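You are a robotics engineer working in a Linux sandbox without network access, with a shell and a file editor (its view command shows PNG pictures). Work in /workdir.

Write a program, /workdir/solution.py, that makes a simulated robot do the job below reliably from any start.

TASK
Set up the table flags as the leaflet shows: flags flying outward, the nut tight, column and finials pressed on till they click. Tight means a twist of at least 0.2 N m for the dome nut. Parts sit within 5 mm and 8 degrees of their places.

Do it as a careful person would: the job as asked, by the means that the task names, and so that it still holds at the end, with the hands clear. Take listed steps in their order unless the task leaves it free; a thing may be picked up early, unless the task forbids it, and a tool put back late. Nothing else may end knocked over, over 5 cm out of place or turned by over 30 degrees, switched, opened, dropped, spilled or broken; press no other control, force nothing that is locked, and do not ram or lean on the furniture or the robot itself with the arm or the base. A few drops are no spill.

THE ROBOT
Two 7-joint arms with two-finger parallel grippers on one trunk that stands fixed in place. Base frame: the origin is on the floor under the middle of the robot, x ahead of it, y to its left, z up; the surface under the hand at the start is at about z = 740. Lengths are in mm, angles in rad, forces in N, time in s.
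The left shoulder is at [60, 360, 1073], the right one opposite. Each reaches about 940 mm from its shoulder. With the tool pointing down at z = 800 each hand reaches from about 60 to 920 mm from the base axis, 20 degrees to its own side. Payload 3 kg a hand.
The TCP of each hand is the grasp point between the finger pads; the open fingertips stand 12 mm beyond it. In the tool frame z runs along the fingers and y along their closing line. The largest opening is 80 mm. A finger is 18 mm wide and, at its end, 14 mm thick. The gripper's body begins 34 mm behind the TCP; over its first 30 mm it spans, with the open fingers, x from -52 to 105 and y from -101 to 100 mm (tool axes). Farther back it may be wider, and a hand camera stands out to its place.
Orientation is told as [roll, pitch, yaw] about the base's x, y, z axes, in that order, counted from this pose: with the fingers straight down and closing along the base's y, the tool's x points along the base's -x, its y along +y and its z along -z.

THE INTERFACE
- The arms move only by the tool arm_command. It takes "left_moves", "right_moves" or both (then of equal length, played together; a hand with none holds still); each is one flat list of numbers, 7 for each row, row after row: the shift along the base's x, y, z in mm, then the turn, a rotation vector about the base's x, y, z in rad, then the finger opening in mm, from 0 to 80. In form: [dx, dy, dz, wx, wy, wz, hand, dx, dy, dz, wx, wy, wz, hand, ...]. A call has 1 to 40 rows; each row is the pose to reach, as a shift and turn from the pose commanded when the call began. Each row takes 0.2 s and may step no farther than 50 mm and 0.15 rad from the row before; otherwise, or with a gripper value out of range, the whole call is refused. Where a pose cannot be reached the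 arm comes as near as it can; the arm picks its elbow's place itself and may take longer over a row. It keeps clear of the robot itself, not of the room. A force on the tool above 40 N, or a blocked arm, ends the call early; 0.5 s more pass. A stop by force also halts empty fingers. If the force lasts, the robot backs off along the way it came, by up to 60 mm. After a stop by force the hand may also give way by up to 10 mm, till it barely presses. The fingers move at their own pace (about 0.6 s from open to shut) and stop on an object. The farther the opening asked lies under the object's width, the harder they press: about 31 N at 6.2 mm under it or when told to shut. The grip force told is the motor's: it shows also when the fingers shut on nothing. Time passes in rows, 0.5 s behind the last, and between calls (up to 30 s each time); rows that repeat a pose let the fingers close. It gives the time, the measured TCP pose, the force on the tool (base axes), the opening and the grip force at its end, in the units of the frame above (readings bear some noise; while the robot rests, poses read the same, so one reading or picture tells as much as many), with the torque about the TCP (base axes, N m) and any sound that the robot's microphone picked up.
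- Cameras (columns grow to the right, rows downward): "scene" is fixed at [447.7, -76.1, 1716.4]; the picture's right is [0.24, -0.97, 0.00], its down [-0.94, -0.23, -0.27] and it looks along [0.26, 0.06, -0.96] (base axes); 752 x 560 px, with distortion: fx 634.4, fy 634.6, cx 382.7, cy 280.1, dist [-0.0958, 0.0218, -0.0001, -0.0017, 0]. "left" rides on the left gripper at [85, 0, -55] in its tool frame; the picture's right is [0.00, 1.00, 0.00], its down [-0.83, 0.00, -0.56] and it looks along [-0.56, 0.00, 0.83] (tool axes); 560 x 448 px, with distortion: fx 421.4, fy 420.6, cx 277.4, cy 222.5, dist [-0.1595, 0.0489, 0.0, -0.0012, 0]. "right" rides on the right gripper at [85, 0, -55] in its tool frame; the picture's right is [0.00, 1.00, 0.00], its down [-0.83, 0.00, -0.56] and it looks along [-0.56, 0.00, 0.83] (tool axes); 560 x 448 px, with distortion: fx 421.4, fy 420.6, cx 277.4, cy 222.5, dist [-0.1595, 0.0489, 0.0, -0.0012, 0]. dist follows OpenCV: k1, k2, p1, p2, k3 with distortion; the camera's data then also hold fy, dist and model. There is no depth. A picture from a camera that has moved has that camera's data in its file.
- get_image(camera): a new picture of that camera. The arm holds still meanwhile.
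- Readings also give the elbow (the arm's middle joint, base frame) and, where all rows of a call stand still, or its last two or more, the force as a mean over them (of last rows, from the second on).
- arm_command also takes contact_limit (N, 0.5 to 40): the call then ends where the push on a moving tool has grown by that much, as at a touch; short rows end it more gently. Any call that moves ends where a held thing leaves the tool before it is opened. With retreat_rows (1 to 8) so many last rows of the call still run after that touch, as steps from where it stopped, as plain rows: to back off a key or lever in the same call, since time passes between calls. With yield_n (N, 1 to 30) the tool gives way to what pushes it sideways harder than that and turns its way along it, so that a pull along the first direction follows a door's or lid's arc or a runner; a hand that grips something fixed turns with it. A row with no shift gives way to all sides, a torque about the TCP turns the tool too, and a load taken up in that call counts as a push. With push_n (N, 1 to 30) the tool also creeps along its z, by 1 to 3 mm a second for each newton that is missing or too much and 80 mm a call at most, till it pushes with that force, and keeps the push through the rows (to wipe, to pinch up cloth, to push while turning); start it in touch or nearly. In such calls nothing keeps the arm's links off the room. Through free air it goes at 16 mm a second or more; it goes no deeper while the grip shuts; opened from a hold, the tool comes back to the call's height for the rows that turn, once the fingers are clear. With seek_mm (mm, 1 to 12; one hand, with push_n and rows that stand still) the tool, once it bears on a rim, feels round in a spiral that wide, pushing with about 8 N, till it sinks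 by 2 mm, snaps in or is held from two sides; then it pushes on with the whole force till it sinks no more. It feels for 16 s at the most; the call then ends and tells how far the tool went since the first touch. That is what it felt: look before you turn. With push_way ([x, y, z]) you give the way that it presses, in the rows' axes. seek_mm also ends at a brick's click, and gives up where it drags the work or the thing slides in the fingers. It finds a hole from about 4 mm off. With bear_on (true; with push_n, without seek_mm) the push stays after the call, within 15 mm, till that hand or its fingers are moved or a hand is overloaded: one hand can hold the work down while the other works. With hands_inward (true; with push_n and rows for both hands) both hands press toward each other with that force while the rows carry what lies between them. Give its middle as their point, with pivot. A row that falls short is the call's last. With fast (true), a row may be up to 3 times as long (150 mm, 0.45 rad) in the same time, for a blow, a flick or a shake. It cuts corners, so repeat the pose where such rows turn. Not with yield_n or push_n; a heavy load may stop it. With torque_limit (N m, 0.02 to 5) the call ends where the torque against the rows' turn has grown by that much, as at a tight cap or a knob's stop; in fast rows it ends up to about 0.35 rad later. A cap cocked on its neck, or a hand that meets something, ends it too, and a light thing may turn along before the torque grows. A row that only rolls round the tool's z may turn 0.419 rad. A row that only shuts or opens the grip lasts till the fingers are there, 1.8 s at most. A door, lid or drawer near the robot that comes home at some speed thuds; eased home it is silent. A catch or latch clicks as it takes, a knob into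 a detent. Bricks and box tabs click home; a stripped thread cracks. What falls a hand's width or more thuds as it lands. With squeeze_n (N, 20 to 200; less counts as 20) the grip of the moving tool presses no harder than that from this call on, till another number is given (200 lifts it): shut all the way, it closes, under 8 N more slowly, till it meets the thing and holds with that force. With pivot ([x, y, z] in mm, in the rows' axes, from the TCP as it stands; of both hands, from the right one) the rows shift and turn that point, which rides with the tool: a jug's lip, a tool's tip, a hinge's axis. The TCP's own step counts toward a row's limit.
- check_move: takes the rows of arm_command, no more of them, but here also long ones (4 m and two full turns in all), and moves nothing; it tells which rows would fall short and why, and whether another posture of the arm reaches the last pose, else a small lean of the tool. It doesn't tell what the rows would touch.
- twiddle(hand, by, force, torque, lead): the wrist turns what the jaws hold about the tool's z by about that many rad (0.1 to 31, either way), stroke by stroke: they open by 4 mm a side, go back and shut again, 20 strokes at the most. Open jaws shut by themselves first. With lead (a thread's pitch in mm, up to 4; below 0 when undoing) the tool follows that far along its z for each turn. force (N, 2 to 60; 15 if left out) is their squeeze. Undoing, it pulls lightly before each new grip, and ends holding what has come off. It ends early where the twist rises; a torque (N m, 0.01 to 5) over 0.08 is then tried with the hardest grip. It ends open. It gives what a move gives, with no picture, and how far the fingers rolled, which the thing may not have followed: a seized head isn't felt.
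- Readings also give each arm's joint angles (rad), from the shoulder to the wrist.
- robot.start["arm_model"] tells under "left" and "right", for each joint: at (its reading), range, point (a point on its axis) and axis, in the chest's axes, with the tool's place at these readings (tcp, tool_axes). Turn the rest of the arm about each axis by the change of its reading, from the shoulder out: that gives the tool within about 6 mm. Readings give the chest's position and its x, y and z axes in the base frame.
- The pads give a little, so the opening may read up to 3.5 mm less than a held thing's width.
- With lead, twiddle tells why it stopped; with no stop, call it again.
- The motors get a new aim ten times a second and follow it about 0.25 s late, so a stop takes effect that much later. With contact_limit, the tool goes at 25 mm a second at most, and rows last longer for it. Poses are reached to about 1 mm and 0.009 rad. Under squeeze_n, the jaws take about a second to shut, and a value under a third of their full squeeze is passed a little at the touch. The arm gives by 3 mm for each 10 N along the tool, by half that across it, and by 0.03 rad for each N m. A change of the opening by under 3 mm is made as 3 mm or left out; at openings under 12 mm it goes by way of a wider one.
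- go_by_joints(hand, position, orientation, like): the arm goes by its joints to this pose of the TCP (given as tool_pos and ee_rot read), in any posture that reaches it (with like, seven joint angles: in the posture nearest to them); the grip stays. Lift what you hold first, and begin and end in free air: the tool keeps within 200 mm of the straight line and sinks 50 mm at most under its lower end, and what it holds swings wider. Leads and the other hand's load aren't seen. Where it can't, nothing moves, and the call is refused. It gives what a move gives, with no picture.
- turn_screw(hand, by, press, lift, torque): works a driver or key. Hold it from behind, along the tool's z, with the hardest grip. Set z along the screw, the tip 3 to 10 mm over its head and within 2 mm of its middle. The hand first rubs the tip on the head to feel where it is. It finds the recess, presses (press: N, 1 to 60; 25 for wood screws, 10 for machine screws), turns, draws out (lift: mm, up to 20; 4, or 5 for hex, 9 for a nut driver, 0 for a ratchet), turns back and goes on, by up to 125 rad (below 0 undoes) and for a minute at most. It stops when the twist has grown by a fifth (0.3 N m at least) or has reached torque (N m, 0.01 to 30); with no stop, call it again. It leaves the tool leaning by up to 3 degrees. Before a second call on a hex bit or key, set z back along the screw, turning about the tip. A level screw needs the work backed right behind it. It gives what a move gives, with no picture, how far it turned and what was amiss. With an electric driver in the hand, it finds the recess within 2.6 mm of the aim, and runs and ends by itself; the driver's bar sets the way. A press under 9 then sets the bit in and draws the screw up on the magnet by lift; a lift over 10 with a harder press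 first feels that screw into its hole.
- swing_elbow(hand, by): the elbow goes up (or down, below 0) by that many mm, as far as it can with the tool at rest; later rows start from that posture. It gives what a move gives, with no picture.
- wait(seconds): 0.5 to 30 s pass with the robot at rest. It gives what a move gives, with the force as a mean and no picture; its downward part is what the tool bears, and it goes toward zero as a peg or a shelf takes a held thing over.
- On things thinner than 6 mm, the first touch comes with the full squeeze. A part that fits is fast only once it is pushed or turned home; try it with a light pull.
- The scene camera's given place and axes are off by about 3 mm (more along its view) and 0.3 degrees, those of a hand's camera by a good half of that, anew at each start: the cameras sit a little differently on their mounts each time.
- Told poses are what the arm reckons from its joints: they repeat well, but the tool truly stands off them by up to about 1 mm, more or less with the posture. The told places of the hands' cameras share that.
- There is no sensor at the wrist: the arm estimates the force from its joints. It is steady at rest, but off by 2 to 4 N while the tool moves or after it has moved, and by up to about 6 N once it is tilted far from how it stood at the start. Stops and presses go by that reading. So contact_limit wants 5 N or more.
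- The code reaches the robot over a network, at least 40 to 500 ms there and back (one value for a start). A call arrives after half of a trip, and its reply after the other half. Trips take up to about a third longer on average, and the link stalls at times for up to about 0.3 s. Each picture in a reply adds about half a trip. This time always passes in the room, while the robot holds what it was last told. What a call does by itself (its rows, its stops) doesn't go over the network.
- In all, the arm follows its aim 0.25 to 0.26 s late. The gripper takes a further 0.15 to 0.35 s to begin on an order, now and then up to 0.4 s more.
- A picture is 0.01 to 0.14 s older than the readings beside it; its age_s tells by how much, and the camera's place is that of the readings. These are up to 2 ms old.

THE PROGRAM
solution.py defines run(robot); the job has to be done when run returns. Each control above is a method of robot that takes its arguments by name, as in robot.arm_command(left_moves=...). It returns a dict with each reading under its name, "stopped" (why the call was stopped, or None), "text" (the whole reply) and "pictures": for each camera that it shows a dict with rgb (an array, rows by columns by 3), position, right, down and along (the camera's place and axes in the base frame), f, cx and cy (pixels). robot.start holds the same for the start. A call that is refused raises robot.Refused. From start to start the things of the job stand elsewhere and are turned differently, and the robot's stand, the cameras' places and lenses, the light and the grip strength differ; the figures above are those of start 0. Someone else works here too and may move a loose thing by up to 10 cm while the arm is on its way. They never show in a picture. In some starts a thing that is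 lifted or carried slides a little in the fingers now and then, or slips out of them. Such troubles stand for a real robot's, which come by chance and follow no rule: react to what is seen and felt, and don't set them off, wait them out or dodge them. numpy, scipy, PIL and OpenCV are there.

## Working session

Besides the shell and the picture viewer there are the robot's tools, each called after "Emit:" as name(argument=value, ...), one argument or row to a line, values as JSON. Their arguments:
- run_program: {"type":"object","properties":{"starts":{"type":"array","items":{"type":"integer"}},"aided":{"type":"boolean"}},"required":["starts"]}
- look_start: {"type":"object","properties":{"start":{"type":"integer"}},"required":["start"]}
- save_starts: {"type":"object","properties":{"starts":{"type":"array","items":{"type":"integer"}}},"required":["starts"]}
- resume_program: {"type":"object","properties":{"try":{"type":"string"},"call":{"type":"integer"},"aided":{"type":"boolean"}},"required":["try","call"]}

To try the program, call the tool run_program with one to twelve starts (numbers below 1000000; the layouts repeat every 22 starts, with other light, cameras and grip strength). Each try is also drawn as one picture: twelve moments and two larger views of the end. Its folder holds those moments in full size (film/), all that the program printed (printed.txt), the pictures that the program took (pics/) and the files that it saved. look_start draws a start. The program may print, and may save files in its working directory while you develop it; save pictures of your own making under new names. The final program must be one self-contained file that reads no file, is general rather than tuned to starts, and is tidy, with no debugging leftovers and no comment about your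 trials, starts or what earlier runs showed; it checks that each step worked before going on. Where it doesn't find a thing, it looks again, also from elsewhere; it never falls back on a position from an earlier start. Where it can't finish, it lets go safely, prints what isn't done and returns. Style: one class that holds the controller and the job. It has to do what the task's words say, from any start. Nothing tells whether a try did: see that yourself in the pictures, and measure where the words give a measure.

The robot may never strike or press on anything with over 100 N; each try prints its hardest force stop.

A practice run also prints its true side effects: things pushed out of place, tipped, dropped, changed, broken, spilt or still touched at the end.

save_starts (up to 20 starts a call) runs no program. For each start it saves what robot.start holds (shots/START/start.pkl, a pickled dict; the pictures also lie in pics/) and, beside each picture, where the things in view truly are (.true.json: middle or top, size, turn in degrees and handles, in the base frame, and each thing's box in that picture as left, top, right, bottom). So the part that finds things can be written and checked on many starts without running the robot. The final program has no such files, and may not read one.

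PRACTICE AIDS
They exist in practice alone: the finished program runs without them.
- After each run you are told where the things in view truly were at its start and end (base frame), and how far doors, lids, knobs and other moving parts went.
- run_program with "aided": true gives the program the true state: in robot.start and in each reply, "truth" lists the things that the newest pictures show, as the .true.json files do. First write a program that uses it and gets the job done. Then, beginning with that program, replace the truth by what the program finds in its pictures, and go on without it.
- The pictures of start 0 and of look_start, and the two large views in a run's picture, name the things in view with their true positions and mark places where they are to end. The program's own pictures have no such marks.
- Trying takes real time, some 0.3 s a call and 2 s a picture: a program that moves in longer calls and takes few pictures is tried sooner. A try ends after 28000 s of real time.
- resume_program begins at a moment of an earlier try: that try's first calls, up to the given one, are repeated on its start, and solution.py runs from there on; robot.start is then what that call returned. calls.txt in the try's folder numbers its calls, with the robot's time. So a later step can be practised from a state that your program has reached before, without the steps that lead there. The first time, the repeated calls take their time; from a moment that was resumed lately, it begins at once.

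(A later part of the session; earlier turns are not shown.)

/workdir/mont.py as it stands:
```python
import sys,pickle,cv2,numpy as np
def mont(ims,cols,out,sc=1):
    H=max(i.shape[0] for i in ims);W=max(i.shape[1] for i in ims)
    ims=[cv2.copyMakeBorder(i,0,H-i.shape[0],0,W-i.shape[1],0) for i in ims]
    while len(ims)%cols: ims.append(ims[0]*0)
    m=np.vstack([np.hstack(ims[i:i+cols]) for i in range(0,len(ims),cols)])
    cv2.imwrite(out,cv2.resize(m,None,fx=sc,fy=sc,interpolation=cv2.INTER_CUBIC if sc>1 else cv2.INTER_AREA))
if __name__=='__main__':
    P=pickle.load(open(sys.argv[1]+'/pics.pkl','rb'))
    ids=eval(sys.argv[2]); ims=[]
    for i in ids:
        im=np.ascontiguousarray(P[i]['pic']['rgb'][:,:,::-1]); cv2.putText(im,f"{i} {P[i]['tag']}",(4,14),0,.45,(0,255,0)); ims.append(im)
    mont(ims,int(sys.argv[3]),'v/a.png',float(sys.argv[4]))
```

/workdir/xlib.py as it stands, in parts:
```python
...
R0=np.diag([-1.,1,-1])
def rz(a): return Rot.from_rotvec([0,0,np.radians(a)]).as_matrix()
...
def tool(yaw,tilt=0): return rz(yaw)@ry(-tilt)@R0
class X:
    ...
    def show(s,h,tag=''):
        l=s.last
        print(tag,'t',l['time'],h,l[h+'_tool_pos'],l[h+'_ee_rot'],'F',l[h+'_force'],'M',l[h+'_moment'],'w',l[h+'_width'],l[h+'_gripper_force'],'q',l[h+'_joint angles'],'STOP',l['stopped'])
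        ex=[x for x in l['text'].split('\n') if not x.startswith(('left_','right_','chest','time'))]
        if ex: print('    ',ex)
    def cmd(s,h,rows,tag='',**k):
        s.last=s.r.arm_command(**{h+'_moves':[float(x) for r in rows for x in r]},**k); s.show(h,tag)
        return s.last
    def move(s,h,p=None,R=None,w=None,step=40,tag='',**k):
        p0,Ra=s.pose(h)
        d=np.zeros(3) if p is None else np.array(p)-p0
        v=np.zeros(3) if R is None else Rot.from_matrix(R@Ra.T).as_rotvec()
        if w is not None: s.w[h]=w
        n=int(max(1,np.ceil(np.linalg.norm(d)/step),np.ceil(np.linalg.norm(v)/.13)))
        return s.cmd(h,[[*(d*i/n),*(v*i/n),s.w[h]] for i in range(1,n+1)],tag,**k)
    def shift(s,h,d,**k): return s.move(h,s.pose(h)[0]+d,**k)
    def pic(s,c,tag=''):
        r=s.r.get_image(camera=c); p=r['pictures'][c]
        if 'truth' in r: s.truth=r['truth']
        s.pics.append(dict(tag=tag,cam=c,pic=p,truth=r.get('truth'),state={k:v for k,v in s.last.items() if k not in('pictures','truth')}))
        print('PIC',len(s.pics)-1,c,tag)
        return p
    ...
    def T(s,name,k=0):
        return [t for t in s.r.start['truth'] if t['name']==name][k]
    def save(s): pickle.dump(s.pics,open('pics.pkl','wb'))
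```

View /workdir/v/a.png

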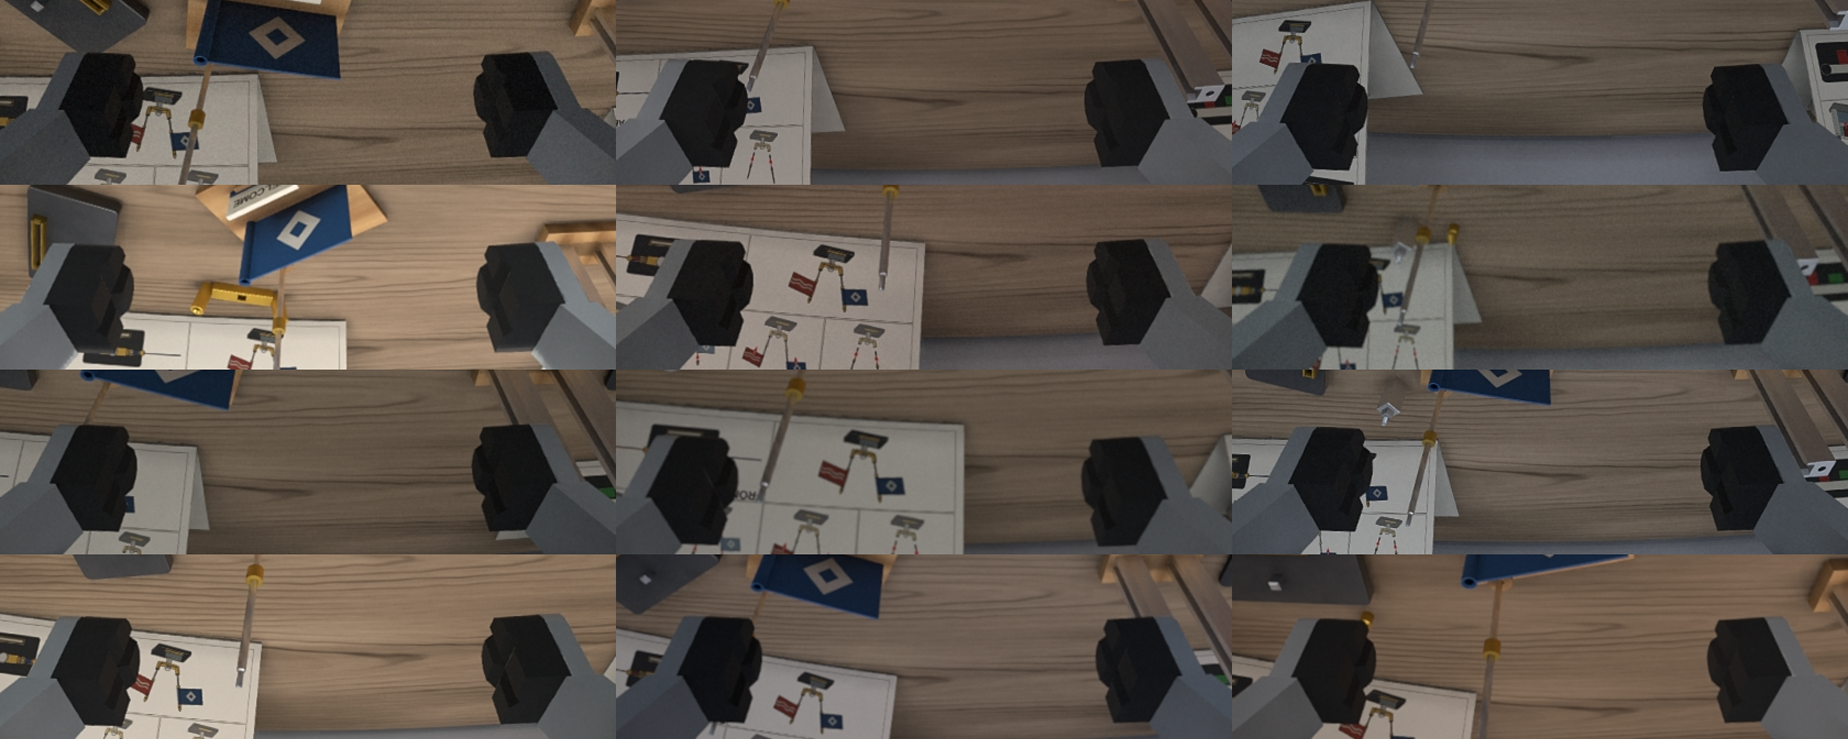

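```bash
cd /workdir; cat > t2.py <<'E'
import pickle,numpy as np,cv2
from xlib import *
np.set_printoptions(precision=4,suppress=True,linewidth=200)
P=pickle.load(open('runs/004_start0/pics.pkl','rb'))
st=pickle.load(open('shots/0/start.pkl','rb'))
def fk(m,q):
    R=np.eye(3);t=np.zeros(3)
    for a,p,d in zip(m['axis'],m['point'],np.array(q)-m['at']):
        Q=Rot.from_rotvec(np.array(a)*d).as_matrix(); t=t+R@(p-Q@p); R=R@Q
    return R@m['tcp']+t,R@np.array(m['tool_axes']).T
for q in P[:-1]:
    s=q['state'];h=q['cam'];p=q['pic']; R=Rot.from_euler('xyz',s[h+'_ee_rot']).as_matrix()@R0
    t,Q=fk(st['arm_model'][h],s[h+'_joint angles'])
    print(h,R.T@(p['position']-s[h+'_tool_pos']),R.T@p['along'],R.T@p['right'],s['chest position'],t+[0,0,1073]-s[h+'_tool_pos'],Rot.from_matrix(Q@R.T).as_rotvec())
E
python3 t2.py
```

```text
left [ 85.7     -0.3922 -53.9009] [-0.5617 -0.0001  0.8274] [-0.0003  1.     -0.0001] [-0.1, -0.2, 1073.0] [-0.0788 -0.0124 -0.4901] [0.0004 0.0017 0.0006]
left [ 84.9422  -0.5213 -54.6875] [-0.5624  0.0019  0.8269] [ 0.0024  1.0001 -0.0008] [0.1, -0.2, 1073.0] [ 0.5979 -0.0275  0.4317] [ 0.0001 -0.0021  0.0003]
left [ 85.4021  -0.0312 -55.0172] [-0.5619  0.0015  0.8272] [ 0.0008  1.     -0.0013] [0.1, -0.3, 1073.0] [ 0.2121  0.3269 -0.2995] [0.0012 0.001  0.0007]
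left [ 85.576    0.1122 -54.7667] [-0.5633  0.0014  0.8263] [ 0.0009  1.     -0.001 ] [0.1, -0.3, 1073.0] [-0.1295  0.5025 -0.5493] [-0.      0.0004  0.0015]
left [ 86.1421   0.104  -54.3686] [-0.5633  0.001   0.8262] [ 0.0002  1.     -0.0012] [-0.2, -0.1, 1073.0] [ 0.2752  0.5465 -0.9222] [-0.      0.0003  0.002 ]
left [ 85.3102  -0.393  -54.4436] [-0.5626  0.001   0.8268] [ 0.0008  1.     -0.0008] [-0.0, -0.3, 1073.0] [-0.0026 -0.7023  0.1537] [-0.0016 -0.0002 -0.0003]
right [ 86.0085  -0.2086 -54.2863] [-0.5652  0.0018  0.8251] [ 0.0009  1.     -0.0015] [-0.2, -0.4, 1073.0] [0.4679 0.2093 0.2898] [ 0.0015 -0.0021 -0.0001]
right [ 86.1338   0.0914 -54.2924] [-0.5623  0.0012  0.8268] [ 0.0001  1.     -0.0015] [0.2, -0.1, 1073.0] [ 0.3502 -0.9318  0.307 ] [ 0.0003 -0.0008 -0.0016]
right [ 86.2193   0.0093 -54.6557] [-0.563   0.0018  0.8265] [ 0.0016  1.     -0.0011] [0.1, -0.3, 1073.0] [ 0.2445 -0.0282  0.7172] [ 0.     -0.0012  0.001 ]
right [ 86.4066  -0.1426 -55.1493] [-0.5618  0.0012  0.8273] [ 0.0008  1.     -0.0009] [0.1, -0.2, 1073.0] [ 0.6078 -0.9764  0.3146] [-0.0002 -0.0002 -0.0009]
right [ 86.2602   0.4289 -55.0975] [-0.5621  0.0018  0.8271] [ 0.0004  1.0001 -0.0019] [0.2, -0.4, 1073.0] [-0.0136  0.0354  0.1863] [ 0.0011 -0.0003 -0.0005]
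right [ 86.2614   0.1434 -55.4014] [-0.5625  0.0015  0.8268] [-0.0003  1.     -0.002 ] [0.2, -0.4, 1073.0] [0.1473 0.7067 0.2605] [ 0.0005 -0.0001  0.0014]
right [ 86.5262  -0.3085 -54.2594] [-0.563   0.001   0.8265] [ 0.0003  1.     -0.0009] [-0.1, -0.2, 1073.0] [ 0.5149 -0.4334 -0.2997] [ 0.0002  0.0005 -0.0008]
right [ 85.9821  -0.3131 -53.9777] [-0.5606  0.0008  0.828 ] [ 0.0003  1.     -0.0007] [0.1, -0.3, 1073.0] [ 0.1582 -0.5223  0.3574] [ 0.0008 -0.0001 -0.0014]
```

```bash
cd /workdir; cat > vk.py <<'E'
import numpy as np, cv2
from scipy.spatial.transform import Rotation as Rot
def frame(p=(0,0,0),R=None):
    T=np.eye(4); T[:3,3]=p
    if R is not None: T[:3,:3]=R
    return T
def turn(axis,deg): return frame(R=Rot.from_euler(axis,deg,degrees=True).as_matrix())
def apply(T,P): return np.asarray(P,float)@T[:3,:3].T+T[:3,3]
def solid(rings,T=np.eye(4)):
    rings=np.array(rings,float); m,n=rings.shape[:2]; V=apply(T,rings.reshape(-1,3)); mid=V.mean(0)
    quads=[(k*n+i,k*n+(i+1)%n,(k+1)*n+(i+1)%n,(k+1)*n+i) for k in range(m-1) for i in range(n)]
    quads+=[tuple(k*n+j*n//4 for j in range(4)) for k in(0,m-1)]
    Q=V[np.array(quads)]; N=np.cross(Q[:,2]-Q[:,0],Q[:,3]-Q[:,1]); N/=np.linalg.norm(N,axis=1)[:,None]
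    N*=np.sign(((Q[:,0]-mid)*N).sum(1))[:,None]; D=(N*Q[:,0]).sum(1); c=(m-1)*n
    E=[(k*n+i,(k+1)*n+i,k*n+i,k*n+(i-1)%n) for k in range(m-1) for i in range(n)]
    E+=[(k*n+i,k*n+(i+1)%n,(k-1)*n+i if k else c,k*n+i if k<m-1 else c+1) for k in range(m) for i in range(n)]
    E=np.array(E)
    return dict(V=V,N=N,D=D,E=E,crease=(N[E[:,2]]*N[E[:,3]]).sum(1)<.8)
def block(levels,T=np.eye(4)):
    return solid([[(a,b,z),(-a,b,z),(-a,-b,z),(a,-b,z)] for z,a,b in levels],T)
def lathe(levels,T=np.eye(4),n=24):
    a=np.arange(n)*2*np.pi/n
    return solid([np.c_[r*np.cos(a),r*np.sin(a),np.full(n,z)] for z,r in levels],T)
def slab(levels,a,b,T=np.eye(4)):
    t=np.radians(np.concatenate([np.linspace(0,90,6)+90*k for k in range(4)])); c=np.repeat([(a,b),(-a,b),(-a,-b),(a,-b)],6,0)
    return solid([np.c_[c[:,0]+r*np.cos(t),c[:,1]+r*np.sin(t),np.full(24,z)] for z,r in levels],T)
def camT(p):
    U,_,W=np.linalg.svd(np.c_[p['right'],p['down'],p['along']]); return frame(p['position'],U@W)
def project(p,P,T=None):
    T=p.get('T',None) if T is None else T
    if T is None: T=camT(p)
    Q=(np.asarray(P,float)-T[:3,3])@T[:3,:3]; x=Q[...,0]/Q[...,2]; y=Q[...,1]/Q[...,2]
    k1,k2,p1,p2,k3=p['dist']; r=x*x+y*y; g=1+r*(k1+r*(k2+r*k3))
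    return np.stack([p['f']*(x*g+2*p1*x*y+p2*(r+2*x*x))+p['cx'],p['fy']*(y*g+p1*(r+2*y*y)+2*p2*x*y)+p['cy']],-1)
def ray(p,uv):
    T=p.get('T',camT(p))
    K=np.array([[p['f'],0,p['cx']],[0,p['fy'],p['cy']],[0,0,1]])
    q=cv2.undistortPointsIter(np.array(uv,float).reshape(-1,1,2),K,np.array(p['dist'],float),None,None,(3,20,1e-6))[:,0]
    d=np.c_[q,np.ones(len(q))]@T[:3,:3].T
    return T[:3,3],d/np.linalg.norm(d,axis=1)[:,None]
def hidden(solids,P,eye):
    out=np.zeros(len(P),bool)
    for s in solids:
        a=P@s['N'].T-s['D']+.04; b=eye@s['N'].T-s['D']+.04
        with np.errstate(divide='ignore',invalid='ignore'): t=a/(a-b)
        out|=~((a>0)&(b>0)).any(1)&(np.where(a>0,t,0).max(1)<np.where(b>0,t,1).min(1))
    return out
def outline(solids,eye,gap):
    Ps,Ts,Ws=[],[],[]
    for s in solids:
        f=s['N']@eye>s['D']; E=s['E']; f1,f2=f[E[:,2]],f[E[:,3]]
        E=E[(f1!=f2)|(s['crease']&f1)]; A=s['V'][E[:,0]]; d=s['V'][E[:,1]]-A; L=np.linalg.norm(d,axis=1)
        n=np.maximum(1,np.round(L/gap)).astype(int); i=np.repeat(np.arange(len(E)),n)
        u=(np.arange(n.sum())-np.repeat(np.cumsum(n)-n,n)+.5)/n[i]
        Ps.append(A[i]+d[i]*u[:,None]);Ts.append((d/L[:,None])[i]);Ws.append((L/n/gap)[i])
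    P,T,W=map(np.concatenate,(Ps,Ts,Ws)); k=~hidden(solids,P,eye)
    return P[k],T[k],W[k]
def feat(p):
    if 'feat' not in p:
        g=cv2.GaussianBlur(np.sqrt(p['rgb'].astype(np.float32)+10),(0,0),.8)
        p['feat']=g@np.array([[.33,.34,.33],[.9,0,-.9],[.5,-1,.5]],np.float32).T
    return p['feat']
def profiles(p,uv,n,reach):
    s=np.arange(-reach-1,reach+1.01,.5); t=np.c_[-n[:,1],n[:,0]]; acc=0
    for o in(-1.5,0,1.5):
        g=(uv[:,None]+n[:,None]*s[None,:,None]+t[:,None]*o).astype(np.float32)
        acc=acc+cv2.remap(feat(p),g[...,0],g[...,1],cv2.INTER_CUBIC,borderMode=cv2.BORDER_REPLICATE)/3
    return s[1:-1],np.linalg.norm(acc[:,2:]-acc[:,:-2],axis=2)
def fingers(p,uv):
    return (uv[:,1]>315)&((uv[:,0]<140)|(uv[:,0]>420))
def match(p,solids,T,sig):
    C=p.get('T',camT(p)); eye=apply(np.linalg.inv(T),C[:3,3])
    P,Tn,W=outline(solids,eye,3*np.linalg.norm(eye)/p['f'])
    Pw=apply(T,P); uv=project(p,Pw); t=project(p,apply(T,P+.1*Tn))-uv; l=np.linalg.norm(t,axis=1); n=np.c_[t[:,1],-t[:,0]]/l[:,None]
    h,w=p['rgb'].shape[:2]; k=(uv>3).all(1)&(uv[:,0]<w-4)&(uv[:,1]<h-4)&~fingers(p,uv)
    P,Pw,uv,n,W=P[k],Pw[k],uv[k],n[k],W[k]
    if not len(P): return None
    s,g=profiles(p,uv,n,int(2.5*sig+1))
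    a,b,c=g[:,:-2],g[:,1:-1],g[:,2:]; pk=(b>=a)&(b>c); d=s[1:-1]+.25*(a-c)/np.minimum(a-2*b+c,-1e-6)*pk
    q=pk*b**2/(b**2+.3**2)*np.exp(-.5*(d/sig)**2); tot=q.sum(1)
    return dict(P=P,Pw=Pw,uv=uv,n=n,d=(q*d).sum(1)/(tot+1e-9),w=W*q.max(1),W=W)
def overlay(p,items,box=None,sc=4,gain=1.5):
    uvs=[]
    for solids,T in items:
        C=p.get('T',camT(p)); eye=apply(np.linalg.inv(T),C[:3,3])
        uvs.append(project(p,apply(T,outline(solids,eye,2*np.linalg.norm(eye)/p['f'])[0])))
    uv=np.concatenate(uvs); h,w=p['rgb'].shape[:2]
    if box is None: box=(*np.maximum(uv.min(0)-12,0).astype(int),*np.minimum(uv.max(0)+12,[w,h]).astype(int))
    x0,y0,x1,y1=box
    if sc>20: sc=sc/max(x1-x0,y1-y0)
    im=cv2.resize(np.clip(p['rgb'][y0:y1,x0:x1,::-1]*gain,0,255).astype(np.uint8),None,fx=sc,fy=sc,interpolation=cv2.INTER_CUBIC)
    for u in (uv-[x0,y0]+.5)*sc-.5: cv2.circle(im,tuple(np.round(u).astype(int).tolist()),1,(0,255,0),-1)
    return im[::-1,::-1]
E
cat > t3.py <<'E'
import pickle,numpy as np,cv2
from vk import *
from mont import mont
np.set_printoptions(precision=2,suppress=True,linewidth=200)
P=[q['pic'] for q in pickle.load(open('runs/004_start0/pics.pkl','rb'))]
def crop(i,x0,y0,x1,y1,sc,g=1.8):
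    im=cv2.resize(np.clip(P[i]['rgb'][y0:y1,x0:x1,::-1]*g,0,255).astype(np.uint8),None,fx=sc,fy=sc,interpolation=cv2.INTER_CUBIC); return im
M={}
M['col']=[block([(0,10,10),(45,10,10)]),block([(45,5,5),(53,5,5),(55,3.5,3.5)]),lathe([(55,3),(65,3),(66,2)])]
M['nut']=[lathe([(0,13),(12,13),(18,10),(20,6)])]
M['fin']=[lathe([(0,7),(13,7),(15,4.5)]),lathe([(15,4),(19,6.5),(31,.5)])]
M['base']=[slab([(0,8),(17,8),(18,7)],77,42),block([(18,5,5),(30,5,5),(32,3.5,3.5)],frame([0,12,0])),block([(18,44,7),(28,44,7)],frame([0,-30,0]))]
M['yoke']=[block([(0,36,10),(12,36,10)]),block([(11,5.3,5.3),(12.05,5.3,5.3)])]+[lathe([(0,8),(38,8)],turn('z',a)@frame([44,0,1.7])@turn('y',12)) for a in(0,180)]
M['pole']=[lathe([(0,3),(178,3)]),lathe([(90,6.5),(102,6.5)]),lathe([(178,2),(190,2)])]
M['flag']=[lathe([(0,6),(75,6)]),block([(0,55,1),(75,55,1)],frame([61,0,0]))]
M['sign']=[block([(0,40,3),(36,40,3)])]
def at(x,y,z,a): return frame([x,y,z])@turn('z',a)
O=[('col',at(526,90,740,148),[0,1]),('nut',at(621,159,740,0),[0,2]),('fin',at(634,97,740,0),[1,2]),('fin',at(571,-263,740,0),[11]),('base',at(743,-61,740,-142),[8,9]),('yoke',at(632,-236,740,-66),[10,11]),('pole',at(808,89,752,0),[4]),('flag',at(772,-256,752,-85)@frame([-55,0,0]),[12]),('flag',at(764,150,752,79)@frame([-55,0,0]),[3]),('sign',at(717,154,752,-101),[2,3])]
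if __name__=='__main__': mont([overlay(P[i],[(M[n],T)],sc=480) for n,T,I in O for i in I],4,'v/a.png')
E
python3 t3.py
```

```text
(no output)
```

View /workdir/v/a.png

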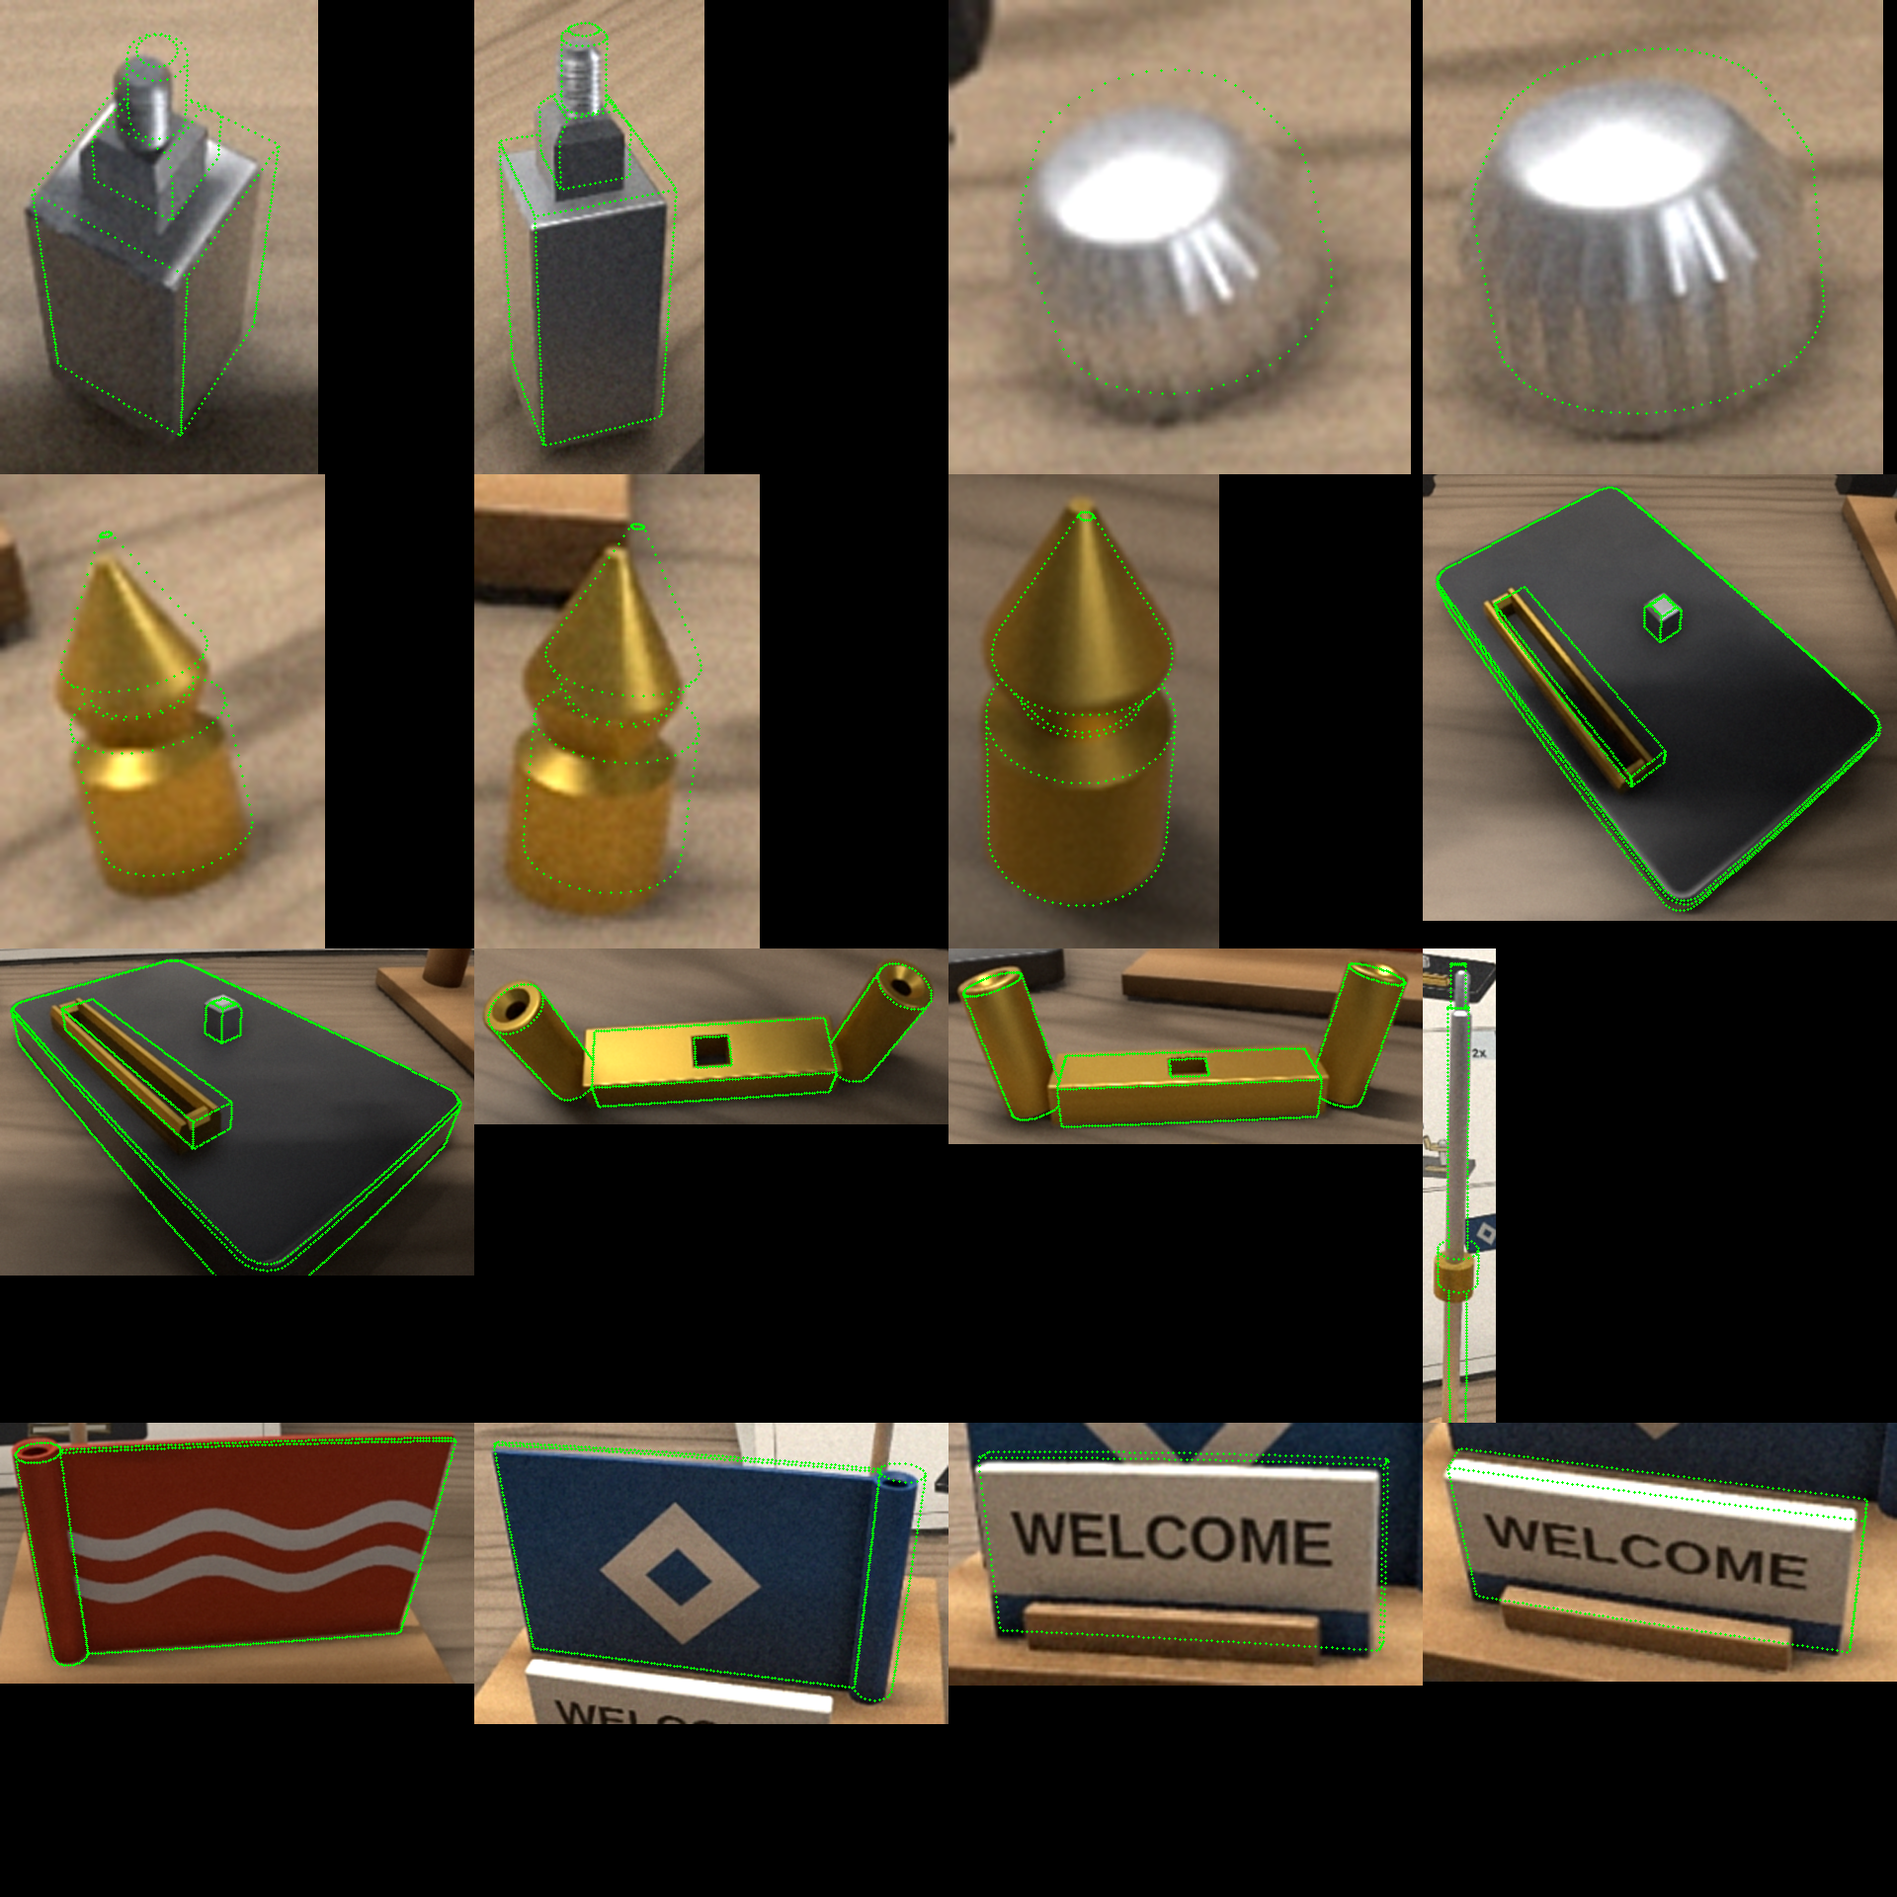

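```bash
cd /workdir; sed -i "s/if not x.startswith(('left_','right_','chest','time'))/if not x.startswith(('left_','right_','chest','time','left joints','right joints'))/; s/,'q',l\[h+'_joint angles'\]//" xlib.py
cat >> xlib.py <<'E'
    def go(s,h,p=None,R=None,**k):
        s.move(h,p,R,**k); return s.move(h,p,R)
    def grip(s,h,w,**k):
        s.w[h]=w; return s.cmd(h,[[0]*6+[w]]*3,'grip',**k)
    def still(s,h,n,tag='',**k): return s.cmd(h,[[0]*6+[s.w[h]]]*n,tag,**k)
    def now(s,name,cam='scene'):
        s.pic(cam); t=[t for t in s.truth if name in t['name']]; print(t); return t[0] if t else None
E
cat xlib.py > solution.py; cat >> solution.py <<'E'
def run(robot):
    x=X(robot)
    try:
        L,R='left','right'
        peg=np.array([743,-61,771.5])+rz(-142)@[0,12,0]
        x.move(R,peg+[0,0,250],tool(38),w=30)
        x.go(R,peg+[0,0,30]); x.pic(R,'peg'); print(robot.get_image(camera=R).keys())
        x.go(R,peg); x.grip(R,0)
        x.shift(R,[0,0,6]); x.still(R,4); x.shift(R,[0,0,-6]); x.still(R,4)
        x.move(R,[730,-55,771.5],tool(90)); x.still(R,3); x.grip(R,30); x.shift(R,[0,0,250])
        x.move(R,[500,-350,1050],tool(0))
        b=x.now('base'); a=b['yaw']; peg=np.array([*b['centre'][:2],758])+rz(a)@[0,12,0]
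        x.go(L,[526,90,860],tool(-32),w=50); x.go(L,[526,90,778]); x.grip(L,0); x.pic(L,'col held')
        x.shift(L,[0,0,250]); x.still(L,3); x.move(L,peg+[0,0,260],tool(a)); x.go(L,peg+[0,0,38+18],tool(a)); x.pic(L,'over peg')
        x.move(L,peg+[0,0,36],contact_limit=6,step=4,tag='touch'); x.pic(L,'touch')
        x.still(L,10,'push',push_n=28); x.pic(L,'pushed')
        x.grip(L,50); x.shift(L,[0,0,50]); x.now('column',L); x.shift(L,[0,0,200]); x.move(L,[500,350,1050],tool(0))
        x.go(R,[632,-236,900],tool(-66),w=50)
        g=np.array([632,-236,753])+rz(-66)@[-18,0,0]
        x.go(R,g+[0,0,50]);x.pic(R,'yoke');x.move(R,g,contact_limit=8); x.grip(R,0); x.pic(R,'yoke held')
        x.shift(R,[0,0,270]); x.still(R,3)
        t=peg+[0,0,45+13]+rz(a+180)@[-18,0,0]
        x.move(R,t+[0,0,220],tool(a+180)); x.go(R,t+[0,0,26],tool(a+180)); x.pic(R,'yoke over')
        x.move(R,t+[0,0,-3],contact_limit=6,step=4,tag='touch'); x.pic(R,'touch')
        x.still(R,5,'seek',push_n=10,seek_mm=3); x.pic(R,'pushed')
        x.grip(R,50); x.shift(R,[0,0,60]); x.now('yoke',R); x.shift(R,[0,0,180]); x.move(R,[500,-350,1050],tool(0))
    finally: x.save()
E
```

```text
(no output)
```

Emit:
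run_program(
  starts=[0],
  aided=true,
)

```text
start 0: the program ran to its end; ended at 106 s after 62 calls; force stops 1, the hardest at 40 N; side effects: none; picture: runs/005_start0/film.png
truly, at the start (base frame, mm): flag stand base middle [743.0, -61.0, 756.0], turned -142.0 degrees; two socket yoke middle [632.0, -236.0, 760.0], turned -66.0 degrees; flag pole middle [808.0, 89.0, 847.0], turned -101.0 degrees; blue flag middle [764.0, 150.0, 789.0], turned 79.0 degrees; flag pole middle [822.0, -203.0, 847.0], turned -85.0 degrees; red flag middle [772.0, -256.0, 789.0], turned -85.0 degrees; welcome sign middle [717.0, 154.0, 770.0], turned -101.0 degrees; square column middle [526.0, 90.0, 773.0], turned 148.0 degrees; dome nut middle [621.0, 159.0, 750.0], turned 22.0 degrees; spear finial middle [634.0, 97.0, 755.0], turned -100.0 degrees; spear finial middle [571.0, -263.0, 755.0], turned 167.0 degrees; flag holder middle [768.0, 144.0, 763.0], turned -101.0 degrees; flag holder middle [777.0, -250.0, 763.0], turned -85.0 degrees; thumb nut middle [655.0, 480.0, 748.0], turned 180.0 degrees; grooved post middle [775.0, 481.0, 834.0], turned -90.0 degrees
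truly, at the end (base frame, mm): flag stand base middle [714.0, -50.0, 756.0], turned -112.0 degrees; two socket yoke middle [725.0, -55.0, 824.0], turned 69.0 degrees; flag pole middle [808.0, 89.0, 847.0], turned -101.0 degrees; blue flag middle [764.0, 150.0, 789.0], turned 79.0 degrees; flag pole middle [822.0, -203.0, 847.0], turned -85.0 degrees; red flag middle [772.0, -256.0, 789.0], turned -85.0 degrees; welcome sign middle [717.0, 154.0, 770.0], turned -101.0 degrees; square column middle [725.0, -55.0, 791.0], turned 68.0 degrees; dome nut middle [621.0, 159.0, 750.0], turned 22.0 degrees; spear finial middle [634.0, 97.0, 755.0], turned -100.0 degrees; spear finial middle [571.0, -263.0, 755.0], turned 167.0 degrees; thumb nut middle [655.0, 480.0, 748.0], turned 180.0 degrees; grooved post middle [775.0, 481.0, 834.0], turned -90.0 degrees; thumb nut middle [655.0, 545.0, 748.0], turned 180.0 degrees; grooved post middle [775.0, 546.0, 834.0], turned -90.0 degrees; flag holder middle [777.0, -250.0, 763.0], turned -85.0 degrees
8 right yoke held
 t 68.5 right [624.7, -220.0, 1023.4] [-0.002, 0.002, -1.145] F [-2.3, 0.4, 0.5] M [-0.03, -0.2, 0.06] w 19.6 31.1 STOP None
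     ['stops so far: 1, the hardest at 40 N']
 t 69.9 right [624.9, -219.9, 1023.4] [0.0, 0.0, -1.145] F [-2.1, 0.2, 0.6] M [-0.03, -0.2, 0.07] w 19.6 30.9 STOP None
     ['stops so far: 1, the hardest at 40 N']
 t 74.3 right [721.9, -69.1, 1035.9] [0.0, 0.0, 1.162] F [0.3, 1.0, -0.6] M [-0.03, -0.02, 0.12] w 19.6 31.2 STOP None
     ['stops so far: 1, the hardest at 40 N']
 t 76.0 right [722.7, -69.5, 843.0] [0.002, -0.005, 1.171] F [-0.3, 1.3, -0.8] M [-0.19, -0.07, 0.05] w 19.6 31.3 STOP None
     ['stops so far: 1, the hardest at 40 N']
 t 76.9 right [721.4, -69.6, 840.9] [-0.002, 0.005, 1.171] F [-0.3, 1.3, -0.5] M [-0.17, -0.08, 0.03] w 19.6 31.3 STOP None
     ['stops so far: 1, the hardest at 40 N']
PIC 9 right yoke over
touch t 79.0 right [722.2, -69.8, 824.9] [-0.002, 0.007, 1.17] F [-0.1, -0.8, -0.3] M [-0.24, -0.14, -0.04] w 19.6 31.1 STOP stopped in row 6 (right hand): the force on the tool changed by as much as was asked; the commanded pose now lies on the row's line, as far along as the tool got
     ['stops so far: 1, the hardest at 40 N', "stopped in row 6 (right hand): the force on the tool changed by as much as was asked; the commanded pose now lies on the row's line, as far along as the tool got"]
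PIC 10 right touch
seek t 97.4 right [718.5, -72.5, 816.0] [-0.003, -0.004, 1.199] F [-0.4, 2.7, 8.0] M [0.13, -0.29, 0.07] w 19.6 31.1 STOP None
     ['the right tool went since the first touch: [-4.0, -2.6, -0.2]', 'stops so far: 1, the hardest at 40 N']
PIC 11 right pushed
grip t 100.1 right [718.5, -72.5, 816.0] [-0.003, -0.004, 1.199] F [-1.3, 0.0, 0.7] M [0.06, -0.24, 0.06] w 49.6 0.0 STOP None
     ['stops so far: 1, the hardest at 40 N']
 t 101.3 right [717.0, -75.5, 871.6] [-0.002, -0.002, 1.213] F [-1.6, -0.5, 0.6] M [0.01, -0.23, -0.01] w 49.6 0.1 STOP None
     ['stops so far: 1, the hardest at 40 N']
PIC 12 right 
[{'name': 'two socket yoke', 'centre': [725.0, -55.0, 824.0], 'size': [120.0, 20.0, 41.0], 'yaw': 69.0, 'tilt': 0, 'foot_top_z': [803.0, 844.0]}]
 t 103.5 right [717.2, -76.0, 1050.9] [0.0, -0.002, 1.213] F [-1.6, 0.0, 0.6] M [-0.13, -0.32, 0.03] w 49.6 0.0 STOP None
     ['stops so far: 1, the hardest at 40 N']
 t 106.2 right [500.1, -349.3, 1049.8] [0.005, 0.004, -0.002] F [-2.2, 0.8, 0.1] M [-0.07, -0.24, 0.11] w 49.6 0.0 STOP None
     ['stops so far: 1, the hardest at 40 N']
```

```bash
cd /workdir; d=$(ls -d runs/*|tail -1); cat $d/printed.txt | cut -c1-420 | head -62; python3 mont.py $d "[0,2,3,4,5,6,7,8,9,10,11,12]" 4 .85
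```

```text
 t 2.2 right [750.8, -70.4, 1022.1] [0.002, 0.002, 0.665] F [-1.0, 0.2, -1.0] M [-0.15, -0.25, 0.19] w 30.4 0.1 STOP None
 t 4.2 right [749.8, -71.1, 800.7] [0.002, -0.002, 0.664] F [-2.1, 0.0, 0.0] M [-0.05, -0.32, 0.11] w 30.4 0.0 STOP None
 t 5.1 right [750.4, -69.8, 801.8] [0.002, -0.002, 0.664] F [-2.7, 0.8, -1.3] M [-0.13, -0.35, -0.02] w 30.4 0.0 STOP None
PIC 0 right peg
dict_keys(['stopped', 'text', 'taken', 'truth', 'pictures'])
 t 6.8 right [750.3, -71.1, 771.3] [0.002, 0.007, 0.661] F [-1.8, 0.0, 0.2] M [0.06, -0.29, 0.09] w 30.4 0.0 STOP stopped in row 1 (right hand): the force on the tool passed its limit at 40 N (the readings are from after the stop); the commanded pose is now the measured one
     ['stops so far: 1, the hardest at 40 N', 'stopped in row 1 (right hand): the force on the tool passed its limit at 40 N (the readings are from after the stop); the commanded pose is now the measured one']
 t 7.7 right [750.4, -71.3, 771.4] [0.002, 0.007, 0.661] F [-1.8, -0.2, 0.5] M [0.07, -0.3, 0.09] w 30.4 0.0 STOP None
     ['stops so far: 1, the hardest at 40 N']
grip t 9.3 right [750.5, -71.4, 771.5] [0.002, 0.007, 0.661] F [-1.2, -0.4, 0.4] M [0.09, -0.37, 0.07] w 10.0 31.1 STOP None
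     ['stops so far: 1, the hardest at 40 N']
 t 10.2 right [749.3, -70.2, 773.6] [0.0, 0.009, 0.663] F [-1.4, 0.7, -7.3] M [-0.11, -0.2, 0.16] w 10.0 31.4 STOP None
     ['stops so far: 1, the hardest at 40 N']
 t 11.7 right [750.1, -70.6, 774.8] [0.0, 0.007, 0.662] F [-1.4, 0.7, -7.3] M [-0.11, -0.17, 0.17] w 10.0 31.1 STOP None
     ['stops so far: 1, the hardest at 40 N']
 t 12.6 right [750.3, -70.5, 771.2] [0.0, 0.007, 0.662] F [-2.0, 0.3, -3.9] M [0.03, -0.46, 0.02] w 10.0 31.0 STOP None
     ['stops so far: 1, the hardest at 40 N']
 t 14.1 right [750.3, -70.5, 771.2] [0.002, 0.007, 0.66] F [-1.2, 0.3, -0.4] M [-0.13, -0.18, 0.0] w 10.0 31.2 STOP None
     ['stops so far: 1, the hardest at 40 N']
 t 16.4 right [729.1, -54.6, 771.3] [0.0, -0.002, 1.571] F [-7.8, -0.3, 4.6] M [-0.02, -0.23, -0.16] w 12.8 31.1 STOP None
     ['stops so far: 1, the hardest at 40 N']
 t 17.7 right [729.3, -54.7, 771.4] [0.0, -0.002, 1.573] F [-5.1, 1.1, -1.4] M [-0.01, -0.41, -0.08] w 12.8 31.0 STOP None
     ['stops so far: 1, the hardest at 40 N']
grip t 19.2 right [729.5, -54.8, 771.6] [0.002, -0.002, 1.573] F [-2.1, 0.0, -1.0] M [-0.05, -0.29, 0.13] w 30.0 0.1 STOP None
     ['stops so far: 1, the hardest at 40 N']
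 t 21.3 right [729.2, -55.1, 1021.8] [0.002, -0.002, 1.574] F [-0.9, 1.8, -0.5] M [-0.2, -0.13, 0.06] w 30.0 0.0 STOP None
     ['stops so far: 1, the hardest at 40 N']
 t 24.6 right [500.1, -350.7, 1049.6] [0.003, -0.004, -0.004] F [-0.7, 1.2, 0.0] M [-0.18, -0.21, 0.08] w 30.0 0.0 STOP None
     ['stops so far: 1, the hardest at 40 N']
PIC 1 scene 
[{'name': 'flag stand base', 'centre': [718.0, -48.0, 756.0], 'size': [170.0, 100.0, 32.0], 'yaw': -113.0, 'tilt': 0, 'foot_top_z': [740.0, 772.0]}]
 t 26.6 left [525.6, 90.4, 860.2] [0.002, -0.003, -0.562] F [0.8, 0.8, 1.2] M [-0.1, 0.17, -0.13] w 50.0 0.0 STOP None
     ['stops so far: 1, the hardest at 40 N']
 t 27.4 left [525.7, 89.4, 859.8] [-0.005, 0.002, -0.56] F [1.2, -0.3, 0.6] M [-0.05, 0.22, -0.15] w 50.0 0.1 STOP None
     ['stops so far: 1, the hardest at 40 N']
 t 28.7 left [527.2, 90.2, 777.7] [-0.005, 0.002, -0.558] F [0.4, 2.2, 2.7] M [-0.44, 0.05, -0.06] w 50.0 0.1 STOP None
     ['stops so far: 1, the hardest at 40 N']
 t 29.6 left [526.0, 90.1, 777.7] [-0.005, 0.002, -0.558] F [0.3, 1.7, 1.9] M [-0.27, 0.01, -0.12] w 50.0 0.0 STOP None
     ['stops so far: 1, the hardest at 40 N']
grip t 31.4 left [526.0, 90.2, 777.7] [-0.005, 0.002, -0.558] F [0.3, 1.8, 1.8] M [-0.26, 0.02, -0.11] w 19.6 31.5 STOP None
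     ['stops so far: 1, the hardest at 40 N']
PIC 2 left col held
 t 33.8 left [525.5, 90.6, 1028.5] [-0.005, 0.002, -0.558] F [1.6, 0.2, 0.2] M [-0.16, 0.01, -0.11] w 19.6 30.7 STOP None
     ['stops so far: 1, the hardest at 40 N']
 t 35.0 left [525.6, 90.5, 1028.2] [-0.005, 0.002, -0.558] F [1.2, 1.1, -0.3] M [-0.25, -0.04, -0.13] w 19.6 31.4 STOP None
     ['stops so far: 1, the hardest at 40 N']
 t 38.0 left [729.3, -53.3, 1017.5] [0.002, 0.004, -1.967] F [1.4, 1.4, 1.6] M [-0.27, 0.13, -0.07] w 19.6 30.4 STOP None
     ['stops so far: 1, the hardest at 40 N']
 t 39.9 left [728.9, -52.4, 814.5] [0.004, -0.002, -1.974] F [1.9, -0.1, 1.2] M [-0.12, 0.19, 0.03] w 19.6 31.0 STOP None
     ['stops so far: 1, the hardest at 40 N']
 t 40.8 left [728.6, -53.1, 813.9] [0.002, -0.002, -1.974] F [2.8, 0.4, 0.5] M [-0.16, 0.24, 0.05] w 19.6 30.9 STOP None
     ['stops so far: 1, the hardest at 40 N']
PIC 3 left over peg
touch t 42.7 left [728.8, -53.1, 805.5] [0.002, -0.002, -1.974] F [0.7, 0.0, -0.5] M [-0.14, 0.03, 0.01] w 19.6 31.1 STOP stopped in row 4 (left hand): the force on the tool changed by as much as was asked; the commanded pose now lies on the row's line, as far along as the tool got
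     ['stops so far: 1, the hardest at 40 N', "stopped in row 4 (left hand): the force on the tool changed by as much as was asked; the commanded pose now lies on the row's line, as far along as the tool got"]
PIC 4 left touch
push t 45.6 left [729.0, -53.3, 795.5] [0.007, -0.002, -1.976] F [-12.5, 8.8, 27.8] M [-0.12, 0.17, -0.08] w 19.6 30.6 STOP None
     ['heard: snap', 'stops so far: 1, the hardest at 40 N']
PIC 5 left pushed
grip t 48.8 left [729.1, -53.3, 795.4] [0.009, -0.002, -1.976] F [0.4, 1.2, 0.8] M [-0.28, -0.04, -0.07] w 49.6 0.0 STOP None
     ['stops so far: 1, the hardest at 40 N']
 t 50.0 left [729.1, -52.5, 829.5] [-0.004, 0.0, -1.976] F [1.2, 0.4, 1.2] M [-0.13, 0.04, -0.22] w 49.6 0.1 STOP None
```

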